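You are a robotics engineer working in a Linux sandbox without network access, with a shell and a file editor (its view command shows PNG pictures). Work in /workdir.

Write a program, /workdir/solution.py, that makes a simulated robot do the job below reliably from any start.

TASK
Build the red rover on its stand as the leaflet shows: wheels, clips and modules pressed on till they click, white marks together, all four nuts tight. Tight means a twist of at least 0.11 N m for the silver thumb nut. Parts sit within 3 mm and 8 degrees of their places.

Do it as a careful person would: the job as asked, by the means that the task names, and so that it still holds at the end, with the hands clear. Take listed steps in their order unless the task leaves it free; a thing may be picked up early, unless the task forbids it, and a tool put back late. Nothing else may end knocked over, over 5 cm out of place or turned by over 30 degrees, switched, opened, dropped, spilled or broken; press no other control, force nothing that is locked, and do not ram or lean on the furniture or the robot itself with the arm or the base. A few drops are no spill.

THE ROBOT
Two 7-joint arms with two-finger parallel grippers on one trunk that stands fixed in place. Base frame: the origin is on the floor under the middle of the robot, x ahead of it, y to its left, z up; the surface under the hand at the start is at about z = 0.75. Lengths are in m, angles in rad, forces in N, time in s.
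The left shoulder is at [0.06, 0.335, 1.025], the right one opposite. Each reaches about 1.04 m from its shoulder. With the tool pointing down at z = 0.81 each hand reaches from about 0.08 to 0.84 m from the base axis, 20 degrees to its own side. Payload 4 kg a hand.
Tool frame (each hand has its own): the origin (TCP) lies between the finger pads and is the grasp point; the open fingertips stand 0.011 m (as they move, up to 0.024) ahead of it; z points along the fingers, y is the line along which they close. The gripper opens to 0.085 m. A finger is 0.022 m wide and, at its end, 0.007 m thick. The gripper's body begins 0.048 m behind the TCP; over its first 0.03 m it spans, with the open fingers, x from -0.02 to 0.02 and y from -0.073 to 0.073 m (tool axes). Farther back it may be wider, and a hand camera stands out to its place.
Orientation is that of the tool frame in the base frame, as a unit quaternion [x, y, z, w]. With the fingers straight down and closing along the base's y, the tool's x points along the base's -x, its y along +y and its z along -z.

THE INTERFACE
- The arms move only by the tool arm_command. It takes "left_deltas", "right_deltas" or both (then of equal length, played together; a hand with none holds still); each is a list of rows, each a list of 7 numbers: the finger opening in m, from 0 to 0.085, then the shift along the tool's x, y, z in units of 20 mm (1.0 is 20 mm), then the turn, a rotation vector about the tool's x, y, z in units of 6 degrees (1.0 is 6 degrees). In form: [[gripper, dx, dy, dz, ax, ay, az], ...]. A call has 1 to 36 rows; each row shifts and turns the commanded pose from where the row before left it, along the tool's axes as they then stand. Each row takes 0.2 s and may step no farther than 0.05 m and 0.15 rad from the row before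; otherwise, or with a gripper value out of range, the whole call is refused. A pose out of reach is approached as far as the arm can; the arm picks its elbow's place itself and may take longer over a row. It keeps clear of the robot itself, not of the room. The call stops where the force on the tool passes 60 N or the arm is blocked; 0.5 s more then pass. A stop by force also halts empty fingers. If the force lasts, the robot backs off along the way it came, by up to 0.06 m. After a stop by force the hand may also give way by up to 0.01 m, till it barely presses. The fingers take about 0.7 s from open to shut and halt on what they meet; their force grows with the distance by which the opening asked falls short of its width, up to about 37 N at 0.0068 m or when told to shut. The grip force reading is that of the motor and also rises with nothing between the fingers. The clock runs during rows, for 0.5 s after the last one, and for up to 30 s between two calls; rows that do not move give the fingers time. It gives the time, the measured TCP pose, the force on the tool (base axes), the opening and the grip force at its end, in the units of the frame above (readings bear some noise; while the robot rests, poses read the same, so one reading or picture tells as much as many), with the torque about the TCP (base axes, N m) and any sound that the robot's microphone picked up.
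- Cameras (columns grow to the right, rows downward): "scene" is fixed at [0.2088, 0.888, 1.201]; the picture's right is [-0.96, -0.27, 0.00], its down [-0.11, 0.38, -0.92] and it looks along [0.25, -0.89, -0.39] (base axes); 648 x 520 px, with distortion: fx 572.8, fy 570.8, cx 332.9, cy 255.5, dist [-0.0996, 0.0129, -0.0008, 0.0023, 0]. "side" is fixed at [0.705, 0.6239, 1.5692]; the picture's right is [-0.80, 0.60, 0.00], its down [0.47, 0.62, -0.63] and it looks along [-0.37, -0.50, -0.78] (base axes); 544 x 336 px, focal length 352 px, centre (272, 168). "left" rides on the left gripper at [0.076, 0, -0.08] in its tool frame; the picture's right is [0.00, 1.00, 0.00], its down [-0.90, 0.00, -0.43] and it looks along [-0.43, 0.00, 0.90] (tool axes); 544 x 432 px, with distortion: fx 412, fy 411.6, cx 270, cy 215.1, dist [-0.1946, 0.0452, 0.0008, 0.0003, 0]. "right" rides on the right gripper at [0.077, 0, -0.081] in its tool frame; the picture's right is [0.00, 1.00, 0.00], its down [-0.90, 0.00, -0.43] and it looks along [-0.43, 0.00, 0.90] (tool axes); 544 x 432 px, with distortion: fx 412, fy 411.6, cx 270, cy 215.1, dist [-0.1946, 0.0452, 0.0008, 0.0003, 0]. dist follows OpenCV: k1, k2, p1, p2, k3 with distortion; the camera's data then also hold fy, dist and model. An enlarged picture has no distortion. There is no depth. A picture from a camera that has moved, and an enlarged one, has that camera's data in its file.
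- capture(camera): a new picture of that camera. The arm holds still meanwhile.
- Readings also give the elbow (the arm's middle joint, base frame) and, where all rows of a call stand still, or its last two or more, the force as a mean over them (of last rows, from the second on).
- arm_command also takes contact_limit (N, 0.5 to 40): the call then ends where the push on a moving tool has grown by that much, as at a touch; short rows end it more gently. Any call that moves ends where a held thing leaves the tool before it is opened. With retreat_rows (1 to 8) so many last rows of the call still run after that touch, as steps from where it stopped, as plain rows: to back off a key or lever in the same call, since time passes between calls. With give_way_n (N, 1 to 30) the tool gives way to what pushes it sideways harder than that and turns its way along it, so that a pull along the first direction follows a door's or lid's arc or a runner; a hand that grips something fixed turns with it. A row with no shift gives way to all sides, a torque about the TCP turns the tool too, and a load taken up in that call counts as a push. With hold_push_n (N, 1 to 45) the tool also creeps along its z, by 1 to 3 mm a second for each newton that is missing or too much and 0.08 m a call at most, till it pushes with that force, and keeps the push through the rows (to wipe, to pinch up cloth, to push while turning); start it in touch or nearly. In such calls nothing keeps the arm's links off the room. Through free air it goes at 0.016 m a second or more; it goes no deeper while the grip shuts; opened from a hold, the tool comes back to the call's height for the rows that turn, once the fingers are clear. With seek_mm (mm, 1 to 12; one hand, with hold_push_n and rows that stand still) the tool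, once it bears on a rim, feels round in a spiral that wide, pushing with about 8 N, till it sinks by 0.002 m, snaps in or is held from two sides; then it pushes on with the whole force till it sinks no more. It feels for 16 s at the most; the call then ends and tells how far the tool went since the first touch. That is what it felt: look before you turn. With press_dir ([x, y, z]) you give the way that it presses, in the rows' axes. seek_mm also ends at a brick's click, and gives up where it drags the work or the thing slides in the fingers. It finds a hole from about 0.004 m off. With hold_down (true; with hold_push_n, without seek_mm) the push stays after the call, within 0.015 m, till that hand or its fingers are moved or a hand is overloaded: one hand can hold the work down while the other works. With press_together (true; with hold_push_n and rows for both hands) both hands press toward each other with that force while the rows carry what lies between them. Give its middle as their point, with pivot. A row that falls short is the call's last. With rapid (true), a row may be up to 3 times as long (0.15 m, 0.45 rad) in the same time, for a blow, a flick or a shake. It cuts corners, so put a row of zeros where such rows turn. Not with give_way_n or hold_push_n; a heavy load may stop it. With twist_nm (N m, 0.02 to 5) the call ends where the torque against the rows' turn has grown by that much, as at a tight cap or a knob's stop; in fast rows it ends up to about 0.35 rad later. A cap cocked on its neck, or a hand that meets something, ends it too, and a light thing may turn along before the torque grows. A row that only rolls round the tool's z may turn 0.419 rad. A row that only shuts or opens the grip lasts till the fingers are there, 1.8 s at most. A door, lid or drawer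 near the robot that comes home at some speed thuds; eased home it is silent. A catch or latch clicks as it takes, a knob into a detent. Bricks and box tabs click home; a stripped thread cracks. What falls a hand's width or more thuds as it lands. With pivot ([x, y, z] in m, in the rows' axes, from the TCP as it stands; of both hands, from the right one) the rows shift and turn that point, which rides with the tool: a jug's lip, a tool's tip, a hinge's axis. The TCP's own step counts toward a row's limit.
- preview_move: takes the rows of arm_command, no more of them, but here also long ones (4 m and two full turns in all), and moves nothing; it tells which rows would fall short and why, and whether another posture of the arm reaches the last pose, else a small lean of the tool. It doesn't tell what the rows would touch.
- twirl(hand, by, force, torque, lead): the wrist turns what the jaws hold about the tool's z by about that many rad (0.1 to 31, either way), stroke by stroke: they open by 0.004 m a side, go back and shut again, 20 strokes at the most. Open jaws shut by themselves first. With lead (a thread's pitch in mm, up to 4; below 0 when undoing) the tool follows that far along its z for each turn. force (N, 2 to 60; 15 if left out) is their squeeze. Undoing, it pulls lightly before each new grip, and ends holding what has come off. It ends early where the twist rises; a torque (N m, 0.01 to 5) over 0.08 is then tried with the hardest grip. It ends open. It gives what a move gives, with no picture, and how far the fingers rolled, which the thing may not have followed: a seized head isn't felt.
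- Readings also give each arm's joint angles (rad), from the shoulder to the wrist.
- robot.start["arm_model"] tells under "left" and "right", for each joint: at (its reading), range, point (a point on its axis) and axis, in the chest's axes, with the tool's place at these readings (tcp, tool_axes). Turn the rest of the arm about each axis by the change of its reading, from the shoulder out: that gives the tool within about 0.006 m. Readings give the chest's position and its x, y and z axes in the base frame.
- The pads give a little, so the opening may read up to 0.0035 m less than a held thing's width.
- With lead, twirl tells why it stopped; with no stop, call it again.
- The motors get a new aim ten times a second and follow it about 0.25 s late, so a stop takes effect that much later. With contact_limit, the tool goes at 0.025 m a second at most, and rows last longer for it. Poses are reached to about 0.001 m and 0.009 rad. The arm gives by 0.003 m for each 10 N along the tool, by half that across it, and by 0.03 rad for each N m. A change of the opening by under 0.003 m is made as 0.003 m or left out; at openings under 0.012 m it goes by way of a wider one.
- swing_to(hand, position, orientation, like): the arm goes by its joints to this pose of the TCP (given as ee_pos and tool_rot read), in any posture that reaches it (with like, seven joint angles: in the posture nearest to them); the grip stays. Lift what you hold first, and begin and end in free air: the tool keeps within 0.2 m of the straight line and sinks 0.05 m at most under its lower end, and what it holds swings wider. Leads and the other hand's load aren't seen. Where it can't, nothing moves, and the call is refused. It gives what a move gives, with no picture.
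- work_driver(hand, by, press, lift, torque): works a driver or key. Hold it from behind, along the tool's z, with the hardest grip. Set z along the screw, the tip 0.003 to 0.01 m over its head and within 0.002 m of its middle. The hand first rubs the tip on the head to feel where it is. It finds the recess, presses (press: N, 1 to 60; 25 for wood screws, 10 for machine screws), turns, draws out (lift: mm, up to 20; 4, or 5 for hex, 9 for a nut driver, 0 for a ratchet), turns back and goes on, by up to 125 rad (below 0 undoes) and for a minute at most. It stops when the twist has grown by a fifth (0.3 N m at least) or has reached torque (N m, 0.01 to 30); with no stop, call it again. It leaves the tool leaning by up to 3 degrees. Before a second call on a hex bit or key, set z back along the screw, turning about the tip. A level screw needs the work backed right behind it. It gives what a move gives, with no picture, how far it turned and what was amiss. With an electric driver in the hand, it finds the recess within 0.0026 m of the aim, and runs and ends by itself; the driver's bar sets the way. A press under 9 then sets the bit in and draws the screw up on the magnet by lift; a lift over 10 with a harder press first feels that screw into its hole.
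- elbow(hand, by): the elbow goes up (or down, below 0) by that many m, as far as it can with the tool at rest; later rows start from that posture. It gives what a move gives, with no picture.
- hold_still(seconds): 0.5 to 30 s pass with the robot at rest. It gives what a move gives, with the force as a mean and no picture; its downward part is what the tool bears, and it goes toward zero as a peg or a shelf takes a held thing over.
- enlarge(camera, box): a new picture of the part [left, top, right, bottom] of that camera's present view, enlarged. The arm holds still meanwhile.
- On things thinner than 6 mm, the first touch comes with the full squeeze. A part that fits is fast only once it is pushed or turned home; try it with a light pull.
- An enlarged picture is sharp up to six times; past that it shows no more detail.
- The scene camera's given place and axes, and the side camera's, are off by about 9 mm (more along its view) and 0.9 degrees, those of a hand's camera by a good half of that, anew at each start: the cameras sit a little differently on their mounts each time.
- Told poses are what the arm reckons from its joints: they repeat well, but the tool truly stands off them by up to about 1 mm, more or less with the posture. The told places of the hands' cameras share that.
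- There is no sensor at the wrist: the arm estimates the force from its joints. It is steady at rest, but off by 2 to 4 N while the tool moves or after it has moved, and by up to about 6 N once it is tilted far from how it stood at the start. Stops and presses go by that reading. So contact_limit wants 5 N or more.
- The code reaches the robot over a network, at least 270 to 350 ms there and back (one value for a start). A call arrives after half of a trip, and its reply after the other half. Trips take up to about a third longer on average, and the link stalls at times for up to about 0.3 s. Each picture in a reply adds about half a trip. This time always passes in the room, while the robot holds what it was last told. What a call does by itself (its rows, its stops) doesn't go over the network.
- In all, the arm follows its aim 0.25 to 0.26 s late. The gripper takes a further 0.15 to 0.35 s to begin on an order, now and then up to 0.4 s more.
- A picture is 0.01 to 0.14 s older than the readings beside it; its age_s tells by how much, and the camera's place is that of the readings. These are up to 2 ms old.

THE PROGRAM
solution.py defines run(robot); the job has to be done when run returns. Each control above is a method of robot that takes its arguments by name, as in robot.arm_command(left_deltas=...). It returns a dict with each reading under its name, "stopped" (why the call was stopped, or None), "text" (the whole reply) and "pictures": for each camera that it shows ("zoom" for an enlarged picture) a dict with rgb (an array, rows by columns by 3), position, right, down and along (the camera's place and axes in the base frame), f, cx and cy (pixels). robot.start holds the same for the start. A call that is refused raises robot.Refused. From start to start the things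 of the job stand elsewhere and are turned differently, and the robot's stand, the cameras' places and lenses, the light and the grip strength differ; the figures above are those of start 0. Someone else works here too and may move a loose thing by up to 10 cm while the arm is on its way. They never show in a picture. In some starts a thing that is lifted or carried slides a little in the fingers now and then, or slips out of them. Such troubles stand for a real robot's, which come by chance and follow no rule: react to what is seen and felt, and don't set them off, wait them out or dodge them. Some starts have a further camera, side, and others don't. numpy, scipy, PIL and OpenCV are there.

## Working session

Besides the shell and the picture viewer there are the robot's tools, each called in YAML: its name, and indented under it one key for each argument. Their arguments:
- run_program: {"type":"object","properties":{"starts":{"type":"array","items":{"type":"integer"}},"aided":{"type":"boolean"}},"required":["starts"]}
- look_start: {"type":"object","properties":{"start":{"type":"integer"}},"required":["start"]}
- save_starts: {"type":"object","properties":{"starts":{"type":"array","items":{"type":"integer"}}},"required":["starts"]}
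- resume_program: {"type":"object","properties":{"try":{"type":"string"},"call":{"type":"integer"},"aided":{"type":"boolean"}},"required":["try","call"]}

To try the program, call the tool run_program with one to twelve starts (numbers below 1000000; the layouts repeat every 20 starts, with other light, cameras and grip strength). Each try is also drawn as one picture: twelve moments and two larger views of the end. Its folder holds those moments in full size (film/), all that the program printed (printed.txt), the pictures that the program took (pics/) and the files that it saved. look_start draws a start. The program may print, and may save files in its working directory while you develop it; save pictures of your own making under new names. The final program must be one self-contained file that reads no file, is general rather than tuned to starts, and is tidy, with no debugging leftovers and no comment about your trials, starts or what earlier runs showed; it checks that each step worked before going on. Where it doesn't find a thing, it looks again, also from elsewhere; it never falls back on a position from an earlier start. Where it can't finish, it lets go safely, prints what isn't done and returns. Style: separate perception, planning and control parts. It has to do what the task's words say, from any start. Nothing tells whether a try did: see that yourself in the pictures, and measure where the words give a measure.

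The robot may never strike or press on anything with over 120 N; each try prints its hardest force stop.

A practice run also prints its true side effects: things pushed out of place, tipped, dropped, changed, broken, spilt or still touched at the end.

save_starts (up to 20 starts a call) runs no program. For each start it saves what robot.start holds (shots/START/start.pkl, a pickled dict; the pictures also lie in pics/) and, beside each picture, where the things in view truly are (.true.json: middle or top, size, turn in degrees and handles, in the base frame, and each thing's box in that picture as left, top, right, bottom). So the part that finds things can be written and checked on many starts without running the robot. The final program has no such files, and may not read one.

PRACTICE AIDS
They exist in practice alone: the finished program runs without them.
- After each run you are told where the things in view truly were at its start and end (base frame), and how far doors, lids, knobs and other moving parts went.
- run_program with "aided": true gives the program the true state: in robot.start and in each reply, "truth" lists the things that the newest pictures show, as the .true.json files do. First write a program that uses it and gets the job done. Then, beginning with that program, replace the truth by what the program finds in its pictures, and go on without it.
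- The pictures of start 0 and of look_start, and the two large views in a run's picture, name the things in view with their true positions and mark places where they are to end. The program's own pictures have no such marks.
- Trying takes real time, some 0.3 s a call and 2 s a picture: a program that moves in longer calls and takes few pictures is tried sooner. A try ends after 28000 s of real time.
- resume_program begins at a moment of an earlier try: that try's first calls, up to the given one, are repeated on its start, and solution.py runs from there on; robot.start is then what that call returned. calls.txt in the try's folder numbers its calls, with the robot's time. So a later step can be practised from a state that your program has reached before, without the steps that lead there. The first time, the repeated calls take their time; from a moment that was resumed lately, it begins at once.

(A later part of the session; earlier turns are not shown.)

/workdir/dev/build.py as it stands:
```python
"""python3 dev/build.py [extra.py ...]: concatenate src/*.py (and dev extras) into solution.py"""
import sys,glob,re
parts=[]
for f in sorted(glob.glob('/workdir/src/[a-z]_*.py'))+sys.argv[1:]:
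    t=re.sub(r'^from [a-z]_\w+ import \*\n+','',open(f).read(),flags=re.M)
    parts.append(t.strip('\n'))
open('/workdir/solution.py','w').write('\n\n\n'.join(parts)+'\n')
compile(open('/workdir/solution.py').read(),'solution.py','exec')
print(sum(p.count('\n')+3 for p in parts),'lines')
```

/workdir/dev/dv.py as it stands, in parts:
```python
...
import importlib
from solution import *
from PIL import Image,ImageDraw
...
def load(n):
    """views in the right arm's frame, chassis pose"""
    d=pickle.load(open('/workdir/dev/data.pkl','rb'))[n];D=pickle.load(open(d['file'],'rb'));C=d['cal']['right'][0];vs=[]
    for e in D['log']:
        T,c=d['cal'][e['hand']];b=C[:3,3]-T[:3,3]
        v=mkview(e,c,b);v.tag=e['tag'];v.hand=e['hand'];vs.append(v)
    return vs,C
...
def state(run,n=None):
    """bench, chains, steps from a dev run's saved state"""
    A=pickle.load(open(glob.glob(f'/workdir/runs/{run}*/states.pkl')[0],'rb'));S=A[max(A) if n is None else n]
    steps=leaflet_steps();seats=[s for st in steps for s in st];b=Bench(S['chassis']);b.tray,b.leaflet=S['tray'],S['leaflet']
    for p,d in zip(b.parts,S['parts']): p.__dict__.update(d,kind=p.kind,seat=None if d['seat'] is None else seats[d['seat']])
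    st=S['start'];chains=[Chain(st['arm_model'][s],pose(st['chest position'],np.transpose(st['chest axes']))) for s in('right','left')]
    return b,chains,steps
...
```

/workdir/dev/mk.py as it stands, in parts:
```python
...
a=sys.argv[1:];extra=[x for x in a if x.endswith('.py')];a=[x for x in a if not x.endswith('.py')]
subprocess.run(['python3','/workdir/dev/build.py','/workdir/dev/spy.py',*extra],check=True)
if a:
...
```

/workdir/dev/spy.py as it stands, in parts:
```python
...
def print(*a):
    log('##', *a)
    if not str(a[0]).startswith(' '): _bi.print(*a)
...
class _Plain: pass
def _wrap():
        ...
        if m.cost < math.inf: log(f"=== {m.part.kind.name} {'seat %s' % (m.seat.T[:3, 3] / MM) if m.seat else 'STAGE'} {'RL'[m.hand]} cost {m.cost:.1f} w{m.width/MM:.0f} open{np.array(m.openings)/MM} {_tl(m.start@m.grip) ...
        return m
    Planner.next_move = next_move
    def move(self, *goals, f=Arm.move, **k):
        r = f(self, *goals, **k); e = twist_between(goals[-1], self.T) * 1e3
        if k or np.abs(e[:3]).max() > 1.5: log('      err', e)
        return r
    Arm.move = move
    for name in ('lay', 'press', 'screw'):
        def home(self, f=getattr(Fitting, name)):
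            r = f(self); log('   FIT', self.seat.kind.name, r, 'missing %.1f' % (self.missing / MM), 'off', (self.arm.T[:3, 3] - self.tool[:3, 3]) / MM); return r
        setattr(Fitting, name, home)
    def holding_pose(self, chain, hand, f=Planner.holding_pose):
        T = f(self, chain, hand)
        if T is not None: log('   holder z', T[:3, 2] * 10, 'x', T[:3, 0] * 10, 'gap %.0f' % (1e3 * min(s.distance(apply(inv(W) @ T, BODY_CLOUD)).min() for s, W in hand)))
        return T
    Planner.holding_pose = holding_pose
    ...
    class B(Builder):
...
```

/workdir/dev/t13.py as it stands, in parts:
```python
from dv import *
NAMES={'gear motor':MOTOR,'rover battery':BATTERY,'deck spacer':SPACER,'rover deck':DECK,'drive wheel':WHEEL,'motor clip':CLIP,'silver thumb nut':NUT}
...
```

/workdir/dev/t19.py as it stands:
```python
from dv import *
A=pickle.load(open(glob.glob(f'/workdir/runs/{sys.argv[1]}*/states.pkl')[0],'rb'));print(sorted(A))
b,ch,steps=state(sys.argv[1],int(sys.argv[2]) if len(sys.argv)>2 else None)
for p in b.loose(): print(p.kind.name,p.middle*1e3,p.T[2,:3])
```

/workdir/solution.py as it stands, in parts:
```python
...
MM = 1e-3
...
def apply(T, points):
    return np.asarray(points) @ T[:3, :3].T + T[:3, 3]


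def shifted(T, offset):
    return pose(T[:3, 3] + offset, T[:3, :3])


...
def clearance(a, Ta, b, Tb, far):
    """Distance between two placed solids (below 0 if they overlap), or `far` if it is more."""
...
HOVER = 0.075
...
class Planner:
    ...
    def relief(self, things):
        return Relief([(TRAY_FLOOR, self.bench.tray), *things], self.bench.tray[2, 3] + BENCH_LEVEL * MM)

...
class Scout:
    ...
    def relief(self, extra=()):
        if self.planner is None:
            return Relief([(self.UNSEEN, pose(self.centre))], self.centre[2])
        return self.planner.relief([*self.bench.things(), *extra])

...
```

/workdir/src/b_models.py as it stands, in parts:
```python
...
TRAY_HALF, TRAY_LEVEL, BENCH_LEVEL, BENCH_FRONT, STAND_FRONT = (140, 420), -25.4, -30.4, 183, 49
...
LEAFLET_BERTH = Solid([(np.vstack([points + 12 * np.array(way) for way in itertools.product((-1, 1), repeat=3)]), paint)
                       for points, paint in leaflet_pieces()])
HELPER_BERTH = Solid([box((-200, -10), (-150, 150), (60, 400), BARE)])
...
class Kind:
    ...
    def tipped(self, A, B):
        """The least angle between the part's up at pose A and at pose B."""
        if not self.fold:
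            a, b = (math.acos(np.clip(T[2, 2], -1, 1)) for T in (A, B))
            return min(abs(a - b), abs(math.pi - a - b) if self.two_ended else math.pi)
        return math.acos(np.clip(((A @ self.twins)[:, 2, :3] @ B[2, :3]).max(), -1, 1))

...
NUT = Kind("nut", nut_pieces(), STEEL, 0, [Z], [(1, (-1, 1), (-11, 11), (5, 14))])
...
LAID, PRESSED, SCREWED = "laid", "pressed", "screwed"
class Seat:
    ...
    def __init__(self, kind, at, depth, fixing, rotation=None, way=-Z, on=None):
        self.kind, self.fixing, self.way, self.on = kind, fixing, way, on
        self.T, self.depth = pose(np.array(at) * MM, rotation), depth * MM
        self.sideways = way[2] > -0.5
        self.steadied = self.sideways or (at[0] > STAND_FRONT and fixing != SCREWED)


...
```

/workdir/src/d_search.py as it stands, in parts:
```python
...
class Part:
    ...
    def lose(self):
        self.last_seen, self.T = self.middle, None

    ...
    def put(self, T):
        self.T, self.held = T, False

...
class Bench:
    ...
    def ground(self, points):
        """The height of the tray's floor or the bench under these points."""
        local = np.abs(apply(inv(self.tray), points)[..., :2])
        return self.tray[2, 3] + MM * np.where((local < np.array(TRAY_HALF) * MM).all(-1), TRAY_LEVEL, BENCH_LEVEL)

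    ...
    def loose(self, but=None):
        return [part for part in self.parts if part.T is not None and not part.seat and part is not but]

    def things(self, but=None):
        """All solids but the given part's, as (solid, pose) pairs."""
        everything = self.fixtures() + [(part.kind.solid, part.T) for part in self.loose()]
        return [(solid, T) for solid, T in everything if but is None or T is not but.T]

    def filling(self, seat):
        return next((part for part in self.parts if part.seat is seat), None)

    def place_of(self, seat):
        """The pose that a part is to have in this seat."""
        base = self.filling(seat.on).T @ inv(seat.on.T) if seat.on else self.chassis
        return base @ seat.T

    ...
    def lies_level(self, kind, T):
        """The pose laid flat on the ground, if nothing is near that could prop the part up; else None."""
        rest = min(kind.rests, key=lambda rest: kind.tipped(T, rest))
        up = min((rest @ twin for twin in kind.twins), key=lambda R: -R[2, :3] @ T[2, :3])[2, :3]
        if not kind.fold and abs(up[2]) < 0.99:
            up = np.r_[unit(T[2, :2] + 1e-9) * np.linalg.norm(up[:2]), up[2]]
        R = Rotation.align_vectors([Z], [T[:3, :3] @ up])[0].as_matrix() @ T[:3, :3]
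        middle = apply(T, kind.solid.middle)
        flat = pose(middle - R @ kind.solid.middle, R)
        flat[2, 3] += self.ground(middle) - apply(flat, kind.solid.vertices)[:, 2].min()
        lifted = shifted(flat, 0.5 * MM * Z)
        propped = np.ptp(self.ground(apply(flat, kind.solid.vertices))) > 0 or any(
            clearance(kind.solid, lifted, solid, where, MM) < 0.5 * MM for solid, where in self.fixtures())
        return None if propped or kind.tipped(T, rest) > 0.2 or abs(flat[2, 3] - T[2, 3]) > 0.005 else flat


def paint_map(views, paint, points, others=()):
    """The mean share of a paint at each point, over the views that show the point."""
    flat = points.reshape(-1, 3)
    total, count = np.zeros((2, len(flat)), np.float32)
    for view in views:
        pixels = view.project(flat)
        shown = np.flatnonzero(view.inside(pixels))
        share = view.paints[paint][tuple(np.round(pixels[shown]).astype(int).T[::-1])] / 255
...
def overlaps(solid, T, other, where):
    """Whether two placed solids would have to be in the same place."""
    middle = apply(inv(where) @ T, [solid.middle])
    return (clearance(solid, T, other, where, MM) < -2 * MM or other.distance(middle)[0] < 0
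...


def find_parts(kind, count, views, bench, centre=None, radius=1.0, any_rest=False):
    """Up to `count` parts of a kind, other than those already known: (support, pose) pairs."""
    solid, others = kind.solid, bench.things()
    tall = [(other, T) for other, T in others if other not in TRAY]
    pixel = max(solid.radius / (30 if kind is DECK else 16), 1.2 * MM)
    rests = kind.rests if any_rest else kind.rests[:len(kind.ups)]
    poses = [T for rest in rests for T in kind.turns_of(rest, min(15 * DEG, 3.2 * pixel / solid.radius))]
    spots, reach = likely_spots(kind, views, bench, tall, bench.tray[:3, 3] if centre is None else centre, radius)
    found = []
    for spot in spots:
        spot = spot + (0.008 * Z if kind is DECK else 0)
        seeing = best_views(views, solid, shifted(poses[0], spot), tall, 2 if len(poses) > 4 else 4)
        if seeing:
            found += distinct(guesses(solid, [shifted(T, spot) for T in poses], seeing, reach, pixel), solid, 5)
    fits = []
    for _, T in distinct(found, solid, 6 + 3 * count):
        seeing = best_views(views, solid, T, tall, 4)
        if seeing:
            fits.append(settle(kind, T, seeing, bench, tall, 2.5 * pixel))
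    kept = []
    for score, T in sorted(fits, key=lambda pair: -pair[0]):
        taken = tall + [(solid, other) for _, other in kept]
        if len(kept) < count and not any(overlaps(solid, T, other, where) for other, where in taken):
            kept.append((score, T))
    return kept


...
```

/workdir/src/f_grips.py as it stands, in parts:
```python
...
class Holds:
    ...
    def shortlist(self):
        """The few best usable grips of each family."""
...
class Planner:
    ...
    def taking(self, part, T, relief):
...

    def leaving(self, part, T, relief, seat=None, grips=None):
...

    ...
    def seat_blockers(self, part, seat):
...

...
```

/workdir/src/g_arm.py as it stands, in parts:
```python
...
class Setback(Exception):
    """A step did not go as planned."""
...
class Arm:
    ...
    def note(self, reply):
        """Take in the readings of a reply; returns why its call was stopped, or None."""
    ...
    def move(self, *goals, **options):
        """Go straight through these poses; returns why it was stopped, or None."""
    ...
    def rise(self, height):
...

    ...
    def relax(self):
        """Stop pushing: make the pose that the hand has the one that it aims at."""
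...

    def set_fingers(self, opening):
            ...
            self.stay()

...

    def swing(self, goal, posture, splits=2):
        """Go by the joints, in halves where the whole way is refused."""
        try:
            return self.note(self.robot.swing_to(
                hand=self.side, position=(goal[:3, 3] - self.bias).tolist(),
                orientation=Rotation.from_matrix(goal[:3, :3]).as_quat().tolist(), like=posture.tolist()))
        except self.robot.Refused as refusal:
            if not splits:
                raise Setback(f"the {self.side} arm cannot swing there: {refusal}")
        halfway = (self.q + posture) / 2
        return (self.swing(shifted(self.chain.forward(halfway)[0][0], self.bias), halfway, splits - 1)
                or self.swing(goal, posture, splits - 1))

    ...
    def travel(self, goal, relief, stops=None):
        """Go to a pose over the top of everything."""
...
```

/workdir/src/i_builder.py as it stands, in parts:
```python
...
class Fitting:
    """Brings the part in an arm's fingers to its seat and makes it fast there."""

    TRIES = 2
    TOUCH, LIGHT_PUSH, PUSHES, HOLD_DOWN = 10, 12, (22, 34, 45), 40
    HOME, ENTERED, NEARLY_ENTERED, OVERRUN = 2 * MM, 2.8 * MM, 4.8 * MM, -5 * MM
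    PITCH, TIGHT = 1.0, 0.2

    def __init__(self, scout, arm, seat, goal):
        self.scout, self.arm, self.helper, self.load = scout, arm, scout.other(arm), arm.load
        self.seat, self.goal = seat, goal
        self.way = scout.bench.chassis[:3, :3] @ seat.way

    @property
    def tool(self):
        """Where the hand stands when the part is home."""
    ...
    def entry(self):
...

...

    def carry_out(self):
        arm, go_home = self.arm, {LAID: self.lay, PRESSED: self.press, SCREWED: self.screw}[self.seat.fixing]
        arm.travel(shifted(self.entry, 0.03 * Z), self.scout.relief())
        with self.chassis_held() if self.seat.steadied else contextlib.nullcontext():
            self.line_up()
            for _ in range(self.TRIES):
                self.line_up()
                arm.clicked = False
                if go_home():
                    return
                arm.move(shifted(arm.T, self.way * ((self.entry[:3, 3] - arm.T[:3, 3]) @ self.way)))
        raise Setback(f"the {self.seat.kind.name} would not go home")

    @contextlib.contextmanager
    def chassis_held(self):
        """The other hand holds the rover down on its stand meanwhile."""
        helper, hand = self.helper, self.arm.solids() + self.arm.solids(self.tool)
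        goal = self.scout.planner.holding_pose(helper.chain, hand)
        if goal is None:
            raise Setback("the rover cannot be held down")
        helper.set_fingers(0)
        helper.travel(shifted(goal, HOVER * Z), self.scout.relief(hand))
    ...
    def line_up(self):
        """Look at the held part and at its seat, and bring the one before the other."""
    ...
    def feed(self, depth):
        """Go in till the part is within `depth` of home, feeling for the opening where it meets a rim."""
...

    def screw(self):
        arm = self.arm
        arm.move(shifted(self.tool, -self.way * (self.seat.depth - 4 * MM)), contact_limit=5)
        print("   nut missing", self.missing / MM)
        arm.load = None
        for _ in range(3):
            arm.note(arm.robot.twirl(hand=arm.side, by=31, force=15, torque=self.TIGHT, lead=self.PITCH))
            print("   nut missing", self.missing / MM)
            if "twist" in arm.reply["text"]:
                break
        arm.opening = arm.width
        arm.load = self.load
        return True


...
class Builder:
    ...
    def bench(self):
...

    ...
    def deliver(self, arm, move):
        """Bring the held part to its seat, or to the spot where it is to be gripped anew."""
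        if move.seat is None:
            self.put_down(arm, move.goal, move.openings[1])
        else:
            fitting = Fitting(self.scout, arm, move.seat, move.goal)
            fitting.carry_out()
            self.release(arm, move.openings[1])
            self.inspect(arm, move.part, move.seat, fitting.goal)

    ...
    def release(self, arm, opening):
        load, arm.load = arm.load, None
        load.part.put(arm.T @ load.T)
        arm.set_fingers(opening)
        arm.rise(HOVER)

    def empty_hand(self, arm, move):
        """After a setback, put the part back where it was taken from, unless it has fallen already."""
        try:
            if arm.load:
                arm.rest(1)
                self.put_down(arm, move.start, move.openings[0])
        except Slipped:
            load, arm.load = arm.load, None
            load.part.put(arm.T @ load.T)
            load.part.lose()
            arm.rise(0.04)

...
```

```bash
cd /workdir; export OMP_NUM_THREADS=1; python3 - <<'E'
p='src/d_search.py';t=open(p).read()
t=t.replace('''        return None if propped or kind.tipped(T, rest) > 0.2 or abs(flat[2, 3] - T[2, 3]) > 0.005 else flat
''','''        return None if propped or kind.tipped(T, rest) > 0.2 or abs(flat[2, 3] - T[2, 3]) > 0.005 else flat

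    def could_lie(self, kind, T):
        """Whether a part could rest at T: flat on the ground or against something, and not inside anything."""
        corners = apply(T, kind.solid.vertices)
        height = (corners[:, 2] - self.ground(corners)).min()
        gap = min(clearance(kind.solid, T, solid, where, 0.01) for solid, where in self.things())
        flat = min(kind.tipped(T, rest) for rest in kind.rests) < 0.2 and height < 3 * MM
        return height > -2.5 * MM and gap > -2.5 * MM and (flat or gap < 3 * MM)
''')
t=t.replace('''        if len(kept) < count and not any(overlaps(solid, T, other, where) for other, where in taken):
''','''        if len(kept) < count and bench.could_lie(kind, T) and not any(overlaps(solid, T, *other) for other in taken):
''')
open(p,'w').write(t)

p='src/b_models.py';t=open(p).read()
t=t.replace("self.steadied = self.sideways or (at[0] > STAND_FRONT and fixing != SCREWED)","self.steadied = self.sideways or at[0] > STAND_FRONT")
open(p,'w').write(t)

p='src/i_builder.py';t=open(p).read()
t=t.replace("TRIES = 2","TRIES = 3")
t=t.replace("    PITCH, TIGHT = 1.0, 0.2\n","    ON_THREAD, PITCH_MM, TIGHT, SQUEEZE = 6.5 * MM, 0.8, 0.2, 15\n")
a=t.index('    def carry_out');b=t.index('    @contextlib')
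t=t[:a]+'''    def carry_out(self):
        self.arm.travel(shifted(self.entry, 0.03 * Z), self.scout.relief())
        with self.chassis_held() if self.seat.steadied else contextlib.nullcontext():
            self.insert()
        if self.seat.fixing == SCREWED:
            self.tighten()

    def insert(self):
        arm, go_in = self.arm, {LAID: self.lay, PRESSED: self.press, SCREWED: self.set_on_thread}[self.seat.fixing]
        self.line_up()
        for _ in range(self.TRIES):
            self.line_up()
            arm.clicked = False
            if go_in():
                return
            arm.move(shifted(arm.T, self.way * ((self.entry[:3, 3] - arm.T[:3, 3]) @ self.way)))
        raise Setback(f"the {self.seat.kind.name} would not go in")

'''+t[b:]
a=t.index('    def screw');b=t.index('# =====',a)
t=t[:a]+'''    def set_on_thread(self):
        on = self.feed(self.ON_THREAD)
        self.arm.relax()
        return on

    def tighten(self):
        """Run the nut down its stud till it takes the twist that makes it tight."""
        arm = self.arm
        arm.load = None
        self.load.part.put(arm.T @ self.load.T)
        for _ in range(self.TWIRLS):
            stopped = arm.twirl(by=31, force=self.SQUEEZE, torque=self.TIGHT, lead=self.PITCH_MM)
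            print("   nut missing", self.missing / MM)
            if stopped:
                break
        if not (stopped and "torque asked" in stopped and self.missing < self.ENTERED):
            raise Setback(f"the nut did not come tight ({stopped})")


'''+t[b:]
t=t.replace("    TRIES = 3\n","    TRIES, TWIRLS = 3, 5\n")
t=t.replace('''            fitting.carry_out()
            self.release(arm, move.openings[1])
''','''            fitting.carry_out()
            self.release(arm, move.openings[1])
''')
t=t.replace('''        load, arm.load = arm.load, None
        load.part.put(arm.T @ load.T)
        arm.set_fingers(opening)
        arm.rise(HOVER)
''','''        if arm.load:
            arm.unload()
            arm.set_fingers(opening)
        arm.rise(HOVER)
''')
t=t.replace('''            load, arm.load = arm.load, None
            load.part.put(arm.T @ load.T)
            load.part.lose()
''','''            arm.unload().lose()
''')
t=t.replace('''        arm.load = None
        self.load.part.put(arm.T @ self.load.T)
''','''        arm.unload()
''')
open(p,'w').write(t)

p='src/g_arm.py';t=open(p).read()
t=t.replace('''    def swing(self, goal''','''    def twirl(self, **how):
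        stopped = self.note(self.robot.twirl(hand=self.side, **how))
        self.opening = round(self.width, 4)
        return stopped or self.reply.get("stopped")

    def unload(self):
        """Take the held part to be lying where the hand has it; returns the part."""
        load, self.load = self.load, None
        load.part.put(self.T @ load.T)
        return load.part

    def swing(self, goal''').replace('return stopped or self.reply.get("stopped")','return stopped')
open(p,'w').write(t)
p='dev/spy.py';t=open(p).read()
t=t.replace("('lay', 'press', 'screw')","('lay', 'press', 'set_on_thread')")
open(p,'w').write(t)
E
python3 dev/build.py; cp solution.py dev/sol_bg.py
cd dev; sed 's/^from solution import/from sol_bg import/' dv.py > dvbg.py; sed 's/from dv import/from dvbg import/' t13.py > t13bg.py; (python3 t13bg.py 0 1 2 3 4 5 6 7 8 9 10 > t13.out 2>&1 &) ; cd ..
cat > dev/e1.py <<'E'
def _restore(B, S, f=_restore):
    f(B, S)
    for p in B.bench.parts:
        if p.kind is NUT and not p.seat and p.T[1, 3] < -.3: p.T = None
FAILS = 4
E
python3 dev/mk.py 017 468 dev/e1.py; grep -n "twirl" runs/017_start0/calls.txt | head -3
```

```text
2180 lines
2300 lines
438:438 1113.0 s twirl
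439:439 1184.4 s twirl
440:440 1223.5 s twirl
```

resume_program:
  try: "017_start0"
  call: 468

```text
start 0: the program ran to its end; ended at 1585 s after 45 calls; force stops 0; side effects: none; picture: runs/018_start0/film.png
truly, at the start (base frame, m): gear motor middle [0.303, 0.011, 0.77], turned 82.0 degrees; gear motor middle [0.539, 0.11, 0.775], turned -70.0 degrees; rover battery middle [0.465, 0.185, 0.766], turned 180.0 degrees; deck spacer middle [0.505, 0.408, 0.771], turned -57.0 degrees; deck spacer middle [0.396, 0.436, 0.771], turned -84.0 degrees; deck spacer middle [0.469, 0.256, 0.776], turned 40.0 degrees; deck spacer middle [0.478, 0.294, 0.776], turned 83.0 degrees; rover deck middle [0.557, -0.402, 0.777], turned 80.0 degrees; drive wheel middle [0.384, -0.17, 0.766], turned -70.0 degrees; drive wheel middle [0.441, 0.11, 0.766], turned 32.0 degrees; motor clip middle [0.317, -0.204, 0.766], turned -105.0 degrees; motor clip middle [0.316, -0.07, 0.766], turned -104.0 degrees; silver thumb nut middle [0.635, 0.33, 0.757], turned -138.0 degrees; silver thumb nut middle [0.496, 0.359, 0.762], turned -88.0 degrees; silver thumb nut middle [0.661, 0.243, 0.757], turned 122.0 degrees; silver thumb nut middle [0.359, 0.296, 0.762], turned -14.0 degrees
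truly, at the end (base frame, m): gear motor middle [0.495, -0.086, 0.792], turned -180.0 degrees; gear motor middle [0.495, 0.026, 0.792], turned 180.0 degrees; rover battery middle [0.44, -0.03, 0.792], turned 0.0 degrees; deck spacer middle [0.547, 0.018, 0.802], turned -11.0 degrees; deck spacer middle [0.376, 0.018, 0.802], turned 53.0 degrees; deck spacer middle [0.547, -0.078, 0.802], turned -37.0 degrees; deck spacer middle [0.375, -0.078, 0.802], turned 38.0 degrees; rover deck middle [0.461, -0.03, 0.835], turned 180.0 degrees; drive wheel middle [0.517, -0.107, 0.792], turned -9.0 degrees; drive wheel middle [0.517, 0.047, 0.791], turned 170.0 degrees; motor clip middle [0.498, 0.016, 0.795], turned 0.0 degrees; motor clip middle [0.498, -0.076, 0.795], turned -179.0 degrees; silver thumb nut middle [0.548, -0.078, 0.834], turned -1.0 degrees; silver thumb nut middle [0.498, 0.359, 0.762], turned -88.0 degrees; silver thumb nut middle [0.548, 0.018, 0.834], turned 47.0 degrees; silver thumb nut middle [0.361, 0.296, 0.762], turned -14.0 degrees
Trying again: no way was found to fit the nut.
Trying again: no way was found to fit the nut.
Trying again: no way was found to fit the nut.
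Trying again: no way was found to fit the nut.
CRASH ast):
  File "solution.py", line 2286, in run
    try: _run(SPY)
         ~~~~^^^^^
  File "solution.py", line 2176, in run
    builder.build()
    ~~~~~~~~~~~~~^^
  File "solution.py", line 2079, in build
    self.report(setback)
    ~~~~~~~~~~~^^^^^^^^^
  File "solution.py", line 2251, in report
    if self.fails >= FAILS: raise SystemExit
                            ^^^^^^^^^^^^^^^^
SystemExit
```

```bash
cd /workdir; export OMP_NUM_THREADS=1; cut -c1-160 runs/018_start0/log.txt | head -50; cat dev/t13.out | grep -i "nut\|spacer\|leaflet" | cut -c1-260
```

```text
470 swing L t1458 p[ 418.6  -31.9 1046.5] F[ 0.9 -2.5 -1.4] w84.8 g0   
472 captu L pic1   
473 swing L t1470 p[ 504.2  -32.  1046.7] F[-0.2 -3.3 -2. ] w84.8 g0   
475 captu L pic2   
476 swing L t1482 p[ 298.4  550.8 1099.1] F[ 0.5 -3.1 -1.6] w84.8 g0   
477 swing R t1487 p[ 504.3 -132.6 1018.6] F[ 1.5 -3.   0.2] w85.3 g0   
479 captu R pic3   
480 swing R t1492 p[ 503.5 -313.5 1018.3] F[ 1.7 -0.4 -0.5] w85.3 g0   
482 captu R pic4   
483 swing R t1496 p[ 504.4 -472.9 1018.5] F[ 1.1 -0.2  2.1] w85.3 g0   
485 captu R pic5   
486 swing R t1507 p[ 513.6 -488.7 1018.5] F[ 2.8 -1.  -0.7] w85.3 g0   
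488 captu R pic6   
489 swing R t1525 p[ 519.8 -282.2 1018.4] F[ 0.  -1.3 -1.2] w85.3 g0   
491 captu R pic7   
492 swing R t1529 p[ 513.5 -116.5 1018.7] F[ 0.4 -2.7  1. ] w85.3 g0   
494 captu R pic8   
495 swing R t1536 p[ 299.4 -549.8 1100.2] F[ 0.9 -0.3 -0.7] w85.3 g0   
496 swing L t1541 p[ 502.9   67.  1018.4] F[-0.6 -3.1 -0.7] w84.8 g0   
498 captu L pic9   
499 swing L t1545 p[ 503.2  248.6 1018.1] F[ 1.6 -3.5 -0.7] w84.8 g0   
501 captu L pic10   
502 swing L t1549 p[ 503.1  408.  1018. ] F[ 0.8 -2.8 -1.1] w84.8 g0   
504 captu L pic11   
505 swing L t1560 p[ 512.5  423.6 1017.6] F[ 0.8 -2.1 -1.4] w84.8 g0   
507 captu L pic12   
508 swing L t1579 p[ 512.7  232.4 1017.9] F[-0.1 -3.1 -2. ] w84.8 g0   
510 captu L pic13   
511 swing L t1583 p[ 510.1   67.5 1017.7] F[ 0.5 -3.1 -2.2] w84.8 g0   
513 captu L pic14   
## Trying again: no way was found to fit the nut.
## Trying again: no way was found to fit the nut.
## Trying again: no way was found to fit the nut.
## Trying again: no way was found to fit the nut.
Traceback (most recent call last):
  File "solution.py", line 2077, in build
    self.advance(seats)
    ~~~~~~~~~~~~^^^^^^^
  File "solution.py", line 2091, in advance
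    raise Setback(f"no way was found to fit the {seats[0].kind.name}")
<run_path>.Setback: no way was found to fit the nut

During handling of the above exception, another exception occurred:

Traceback (most recent call last):
  File "solution.py", line 2286, in run
    try: _run(SPY)
         ~~~~^^^^^
  File "solution.py", line 2176, in run
    builder.build()
spacer [[0.0, 0.0, 1.0], [-0.79, 0.61, 0.0]]
nut [[0.0, 0.0, 1.0], [0.0, 0.0, -1.0], [0.66, -0.27, 0.7], [-0.38, 0.92, 0.0]]
0 leaflet 0.79 [-0.183  0.012 -0.03 ] -2.5 0.3s
  spacer      2.8s  | 0.68 e[-0.  -0.5 -0.2] t0 | 0.65 e[ 0.4 -0.9 -0.2] t0 | 0.63 e[-0.  -1.4 -0.2] t0 | 0.60 e[-0.3 -1.  -0.1] t0 | 0.34 [ 0.736 -0.25   0.771] (next)
  nut         3.4s  | 0.50 e[ 0.1 -2.1 -0.3] t5 | 0.48 e[-1.  -0.5 -0.2] t0 | 0.41 e[-0.6 -0.7 -0.2] t0 | 0.41 e[ 0.2 -1.1 -0.2] t0 | 0.16 [0.67  0.503 0.757] (next)
1 leaflet 0.79 [-0.191  0.018 -0.03 ] 4.0 0.3s
  spacer      2.7s  | 0.65 e[-0.1 -0.   0.6] t0 | 0.62 e[-0.1  0.   0.6] t0 | 0.60 e[-0.2  0.5  0.5] t2 | 0.58 e[0.1 0.  0.6] t0 | 0.25 [0.577 0.35  0.777] (next)
  nut         3.2s  | 0.54 e[0.5 0.1 0.5] t4 | 0.52 e[0.  0.1 0.6] t0 | 0.52 e[ 0.4 -0.4  0.6] t0 | 0.51 e[-0.  -0.1  0.3] t2 | 0.18 [ 0.338 -0.406  0.763] (next)
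2 leaflet 0.84 [-0.179  0.054 -0.03 ] -4.7 0.3s
  spacer      2.6s  | 0.65 e[-0.7  0.5 -0. ] t0 | 0.62 e[-0.4  0.   0.1] t0 | 0.61 e[ 0.3 -0.1  0.1] t0 | 0.58 e[ 0.5 -0.2  0. ] t0 | 0.26 [0.441 0.244 0.776] (next)
  nut         3.2s  | 0.52 e[-0.5  0.3  0.1] t0 | 0.50 e[-0.2  0.1  0. ] t0 | 0.50 e[-0.2  0.1  0.1] t0 | 0.47 e[-0.2 -0.2  0.1] t0 | 0.43 [ 0.715 -0.66   0.757] (next)
3 leaflet 0.82 [-0.16   0.042 -0.03 ] 1.1 0.3s
  spacer      2.3s  | 0.63 e[0.2 1.  0.2] t0 | 0.60 e[1.1 0.9 0.2] t0 | 0.60 e[-0.1  1.2  0.3] t0 | 0.59 e[0.5 0.6 0.2] t0 | 0.27 [0.625 0.131 0.773] (next)
  nut         3.1s  | 0.53 e[0.5 0.9 0.3] t0 | 0.51 e[1.3 0.8 0.3] t0 | 0.51 e[1.  0.9 0.3] t0 | 0.49 e[0.9 0.8 0.3] t0 | 0.20 [ 0.451 -0.361  0.762] (next)
4 leaflet 0.6 [-0.183 -0.04  -0.03 ] 2.8 0.4s
  spacer      3.0s  | 0.70 e[ 0.4  0.5 -0.2] t0 | 0.67 e[ 1.1  0.9 -0.8] t0 | 0.64 e[ 0.5 -0.2 -0.2] t0 | 0.57 e[ 0.1  0.6 -0.1] t0 | 0.29 [0.41  0.42  0.776] (next)
  nut         3.6s  | 0.54 e[ 1.3  0.3 -0.1] t0 | 0.53 e[ 0.9 -0.1 -0.2] t0 | 0.48 e[ 1.  -0.3 -0.2] t0 | 0.45 e[ 110.6 -886.2   -5.1] t0 | 0.33 [ 0.671 -0.547  0.757] (next)
5 leaflet 0.74 [-0.195  0.075 -0.03 ] 2.2 0.3s
  spacer      2.7s  | 0.60 e[ 0.4 -0.9 -0.1] t0 | 0.58 e[-0.2 -0.9 -0.1] t0 | 0.55 e[ 0.6 -1.  -0.3] t2 | 0.48 e[ 0.4 -0.9 -0.1] t0 | 0.32 [ 0.77  -0.41   0.771] (next)
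  nut         3.2s  | 0.53 e[ 0.  -0.8 -0.1] t0 | 0.50 e[ 0.8 -0.  -1.3] t5 | 0.50 e[ 0.5 -1.  -0.1] t0 | 0.47 e[-1.2 -0.6 -0.1] t0 | 0.41 [ 0.772 -0.39   0.756] (next)
6 leaflet 0.63 [-0.179  0.002 -0.03 ] -2.1 0.2s
  spacer      2.7s  | 0.68 e[ 1.   0.1 -1. ] t0 | 0.65 e[ 1.3 -0.5 -0. ] t0 | 0.62 e[ 0.8 -0.7 -0. ] t0 | 0.58 e[ 1.8 -1.   0. ] t0 | 0.35 [0.741 0.118 0.771] (next)
  nut         3.1s  | 0.55 e[0.8 0.1 0. ] t0 | 0.54 e[ 1.9  0.1 -0.5] t4 | 0.51 e[ 1.2 -0.8  0. ] t0 | 0.49 e[ 1.6 -0.2  0. ] t0 | 0.49 [ 0.731 -0.67   0.757] (next)
7 leaflet 0.72 [-0.193  0.125 -0.03 ] 2.5 0.2s
  spacer      2.9s  | 0.76 e[1.1 0.4 0. ] t0 | 0.74 e[ 0.7  0.2 -0. ] t0 | 0.65 e[ 0.5  0.  -0. ] t0 | 0.63 e[ 0.7 -0.3  0. ] t0 | 0.28 [0.536 0.264 0.776] (next)
  nut         3.2s  | 0.59 e[0.3 0.2 0.1] t0 | 0.56 e[0.6 0.  0. ] t0 | 0.54 e[1.7 0.4 0.4] t8 | 0.52 e[1.  0.1 0. ] t0 | 0.40 [ 0.351 -0.454  0.762] (next)
8 leaflet 0.81 [-0.182  0.111 -0.03 ] 2.0 0.3s
  spacer      2.6s  | 0.73 e[ 1.  -0.2  0.3] t0 | 0.71 e[ 0.7  0.4 -0.2] t1 | 0.65 e[ 0.8 -0.2  0.3] t0 | 0.64 e[ 1.3 -0.3  0.3] t0 | 0.31 [ 0.607 -0.308  0.776] (next)
  nut         3.0s  | 0.54 e[ 0.4 -0.1  0.3] t0 | 0.52 e[ 1.  -0.1  0.3] t0 | 0.42 e[ 3.1 -0.1 -1.6] t0 | 0.40 e[ 0.9  0.1 -0.3] t11 | 0.31 [ 0.697 -0.091  0.757] (next)
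9 leaflet 0.79 [-0.181  0.061 -0.03 ] -1.9 0.3s
  spacer      3.1s  | 0.71 e[-0.2 -0.3 -0.2] t0 | 0.71 e[-0.3 -0.3 -0.3] t0 | 0.67 e[-0.1  0.2 -0.2] t0 | 0.64 e[-0.7 -0.1 -0.2] t0 | 0.32 [0.261 0.278 0.771] (next)
  nut         3.4s  | 0.55 e[-0.6 -0.2 -0.2] t0 | 0.55 e[-0.4  0.2 -0.7] t2 | 0.52 e[-0.4  0.5 -0.5] t0 | 0.50 e[-1.5 -0.1 -0.2] t0 | 0.34 [ 0.595 -0.392  0.756] (next)
10 leaflet 0.62 [-0.172 -0.08  -0.03 ] -0.6 0.3s
  spacer      2.9s  | 0.71 e[ 0.1 -0.1 -0.2] t0 | 0.60 e[ 0.5 -0.  -0.2] t0 | 0.52 e[ 1.   0.1 -0.1] t0 | 0.49 e[ 0.5 -0.6 -0.1] t0 | 0.28 [0.333 0.415 0.78 ] (next)
  nut         3.7s  | 0.51 e[1.7 0.2 0.6] t4 | 0.50 e[ 0.8  0.4 -0.2] t0 | 0.48 e[ 0.4  0.5 -0.1] t0 | 0.47 e[ 0.9  0.  -0.1] t0 | 0.36 [0.594 0.28  0.757] (next)
```

```bash
cd /workdir; export OMP_NUM_THREADS=1; python3 dev/build.py; cd dev; python3 t19.py 018; cat > t20.py <<'E'
from dv import *
b,ch,steps=state('018');P=Planner(b,ch)
seats=[s for s in steps[6] if not b.filling(s)]
for part in b.loose():
    if part.kind is NUT:
        things=[*b.things(but=part),(LEAFLET_BERTH,b.leaflet)];rel=P.relief(things);src=P.taking(part,part.T,rel)
        print(part.middle,src.shortlist.sum(),[len(P.seat_blockers(part,s)) for s in seats])
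        for s in seats:
            for r in (rel,P.relief([*things,(HELPER_BERTH,b.chassis)])):
                print('  ',P.leaving(part,b.place_of(s),r,s).shortlist.sum())
E
python3 t20.py
```

```text
2180 lines
[513]
controller [ 488.791 -243.98   763.587] [ 0. -0.  1.]
sonar [ 402.877 -265.346  763.243] [1. 0. 0.]
beacon [ 497.108 -169.015  764.663] [ 1.  0. -0.]
nut [496.321 357.727 761.821] [-0. -0.  1.]
nut [360.804 294.652 761.78 ] [-0. -0.  1.]
[0.496 0.358 0.762] 32 [0, 0]
   8
   0
   8
   0
[0.361 0.295 0.762] 32 [0, 0]
   8
   0
   8
   0
```

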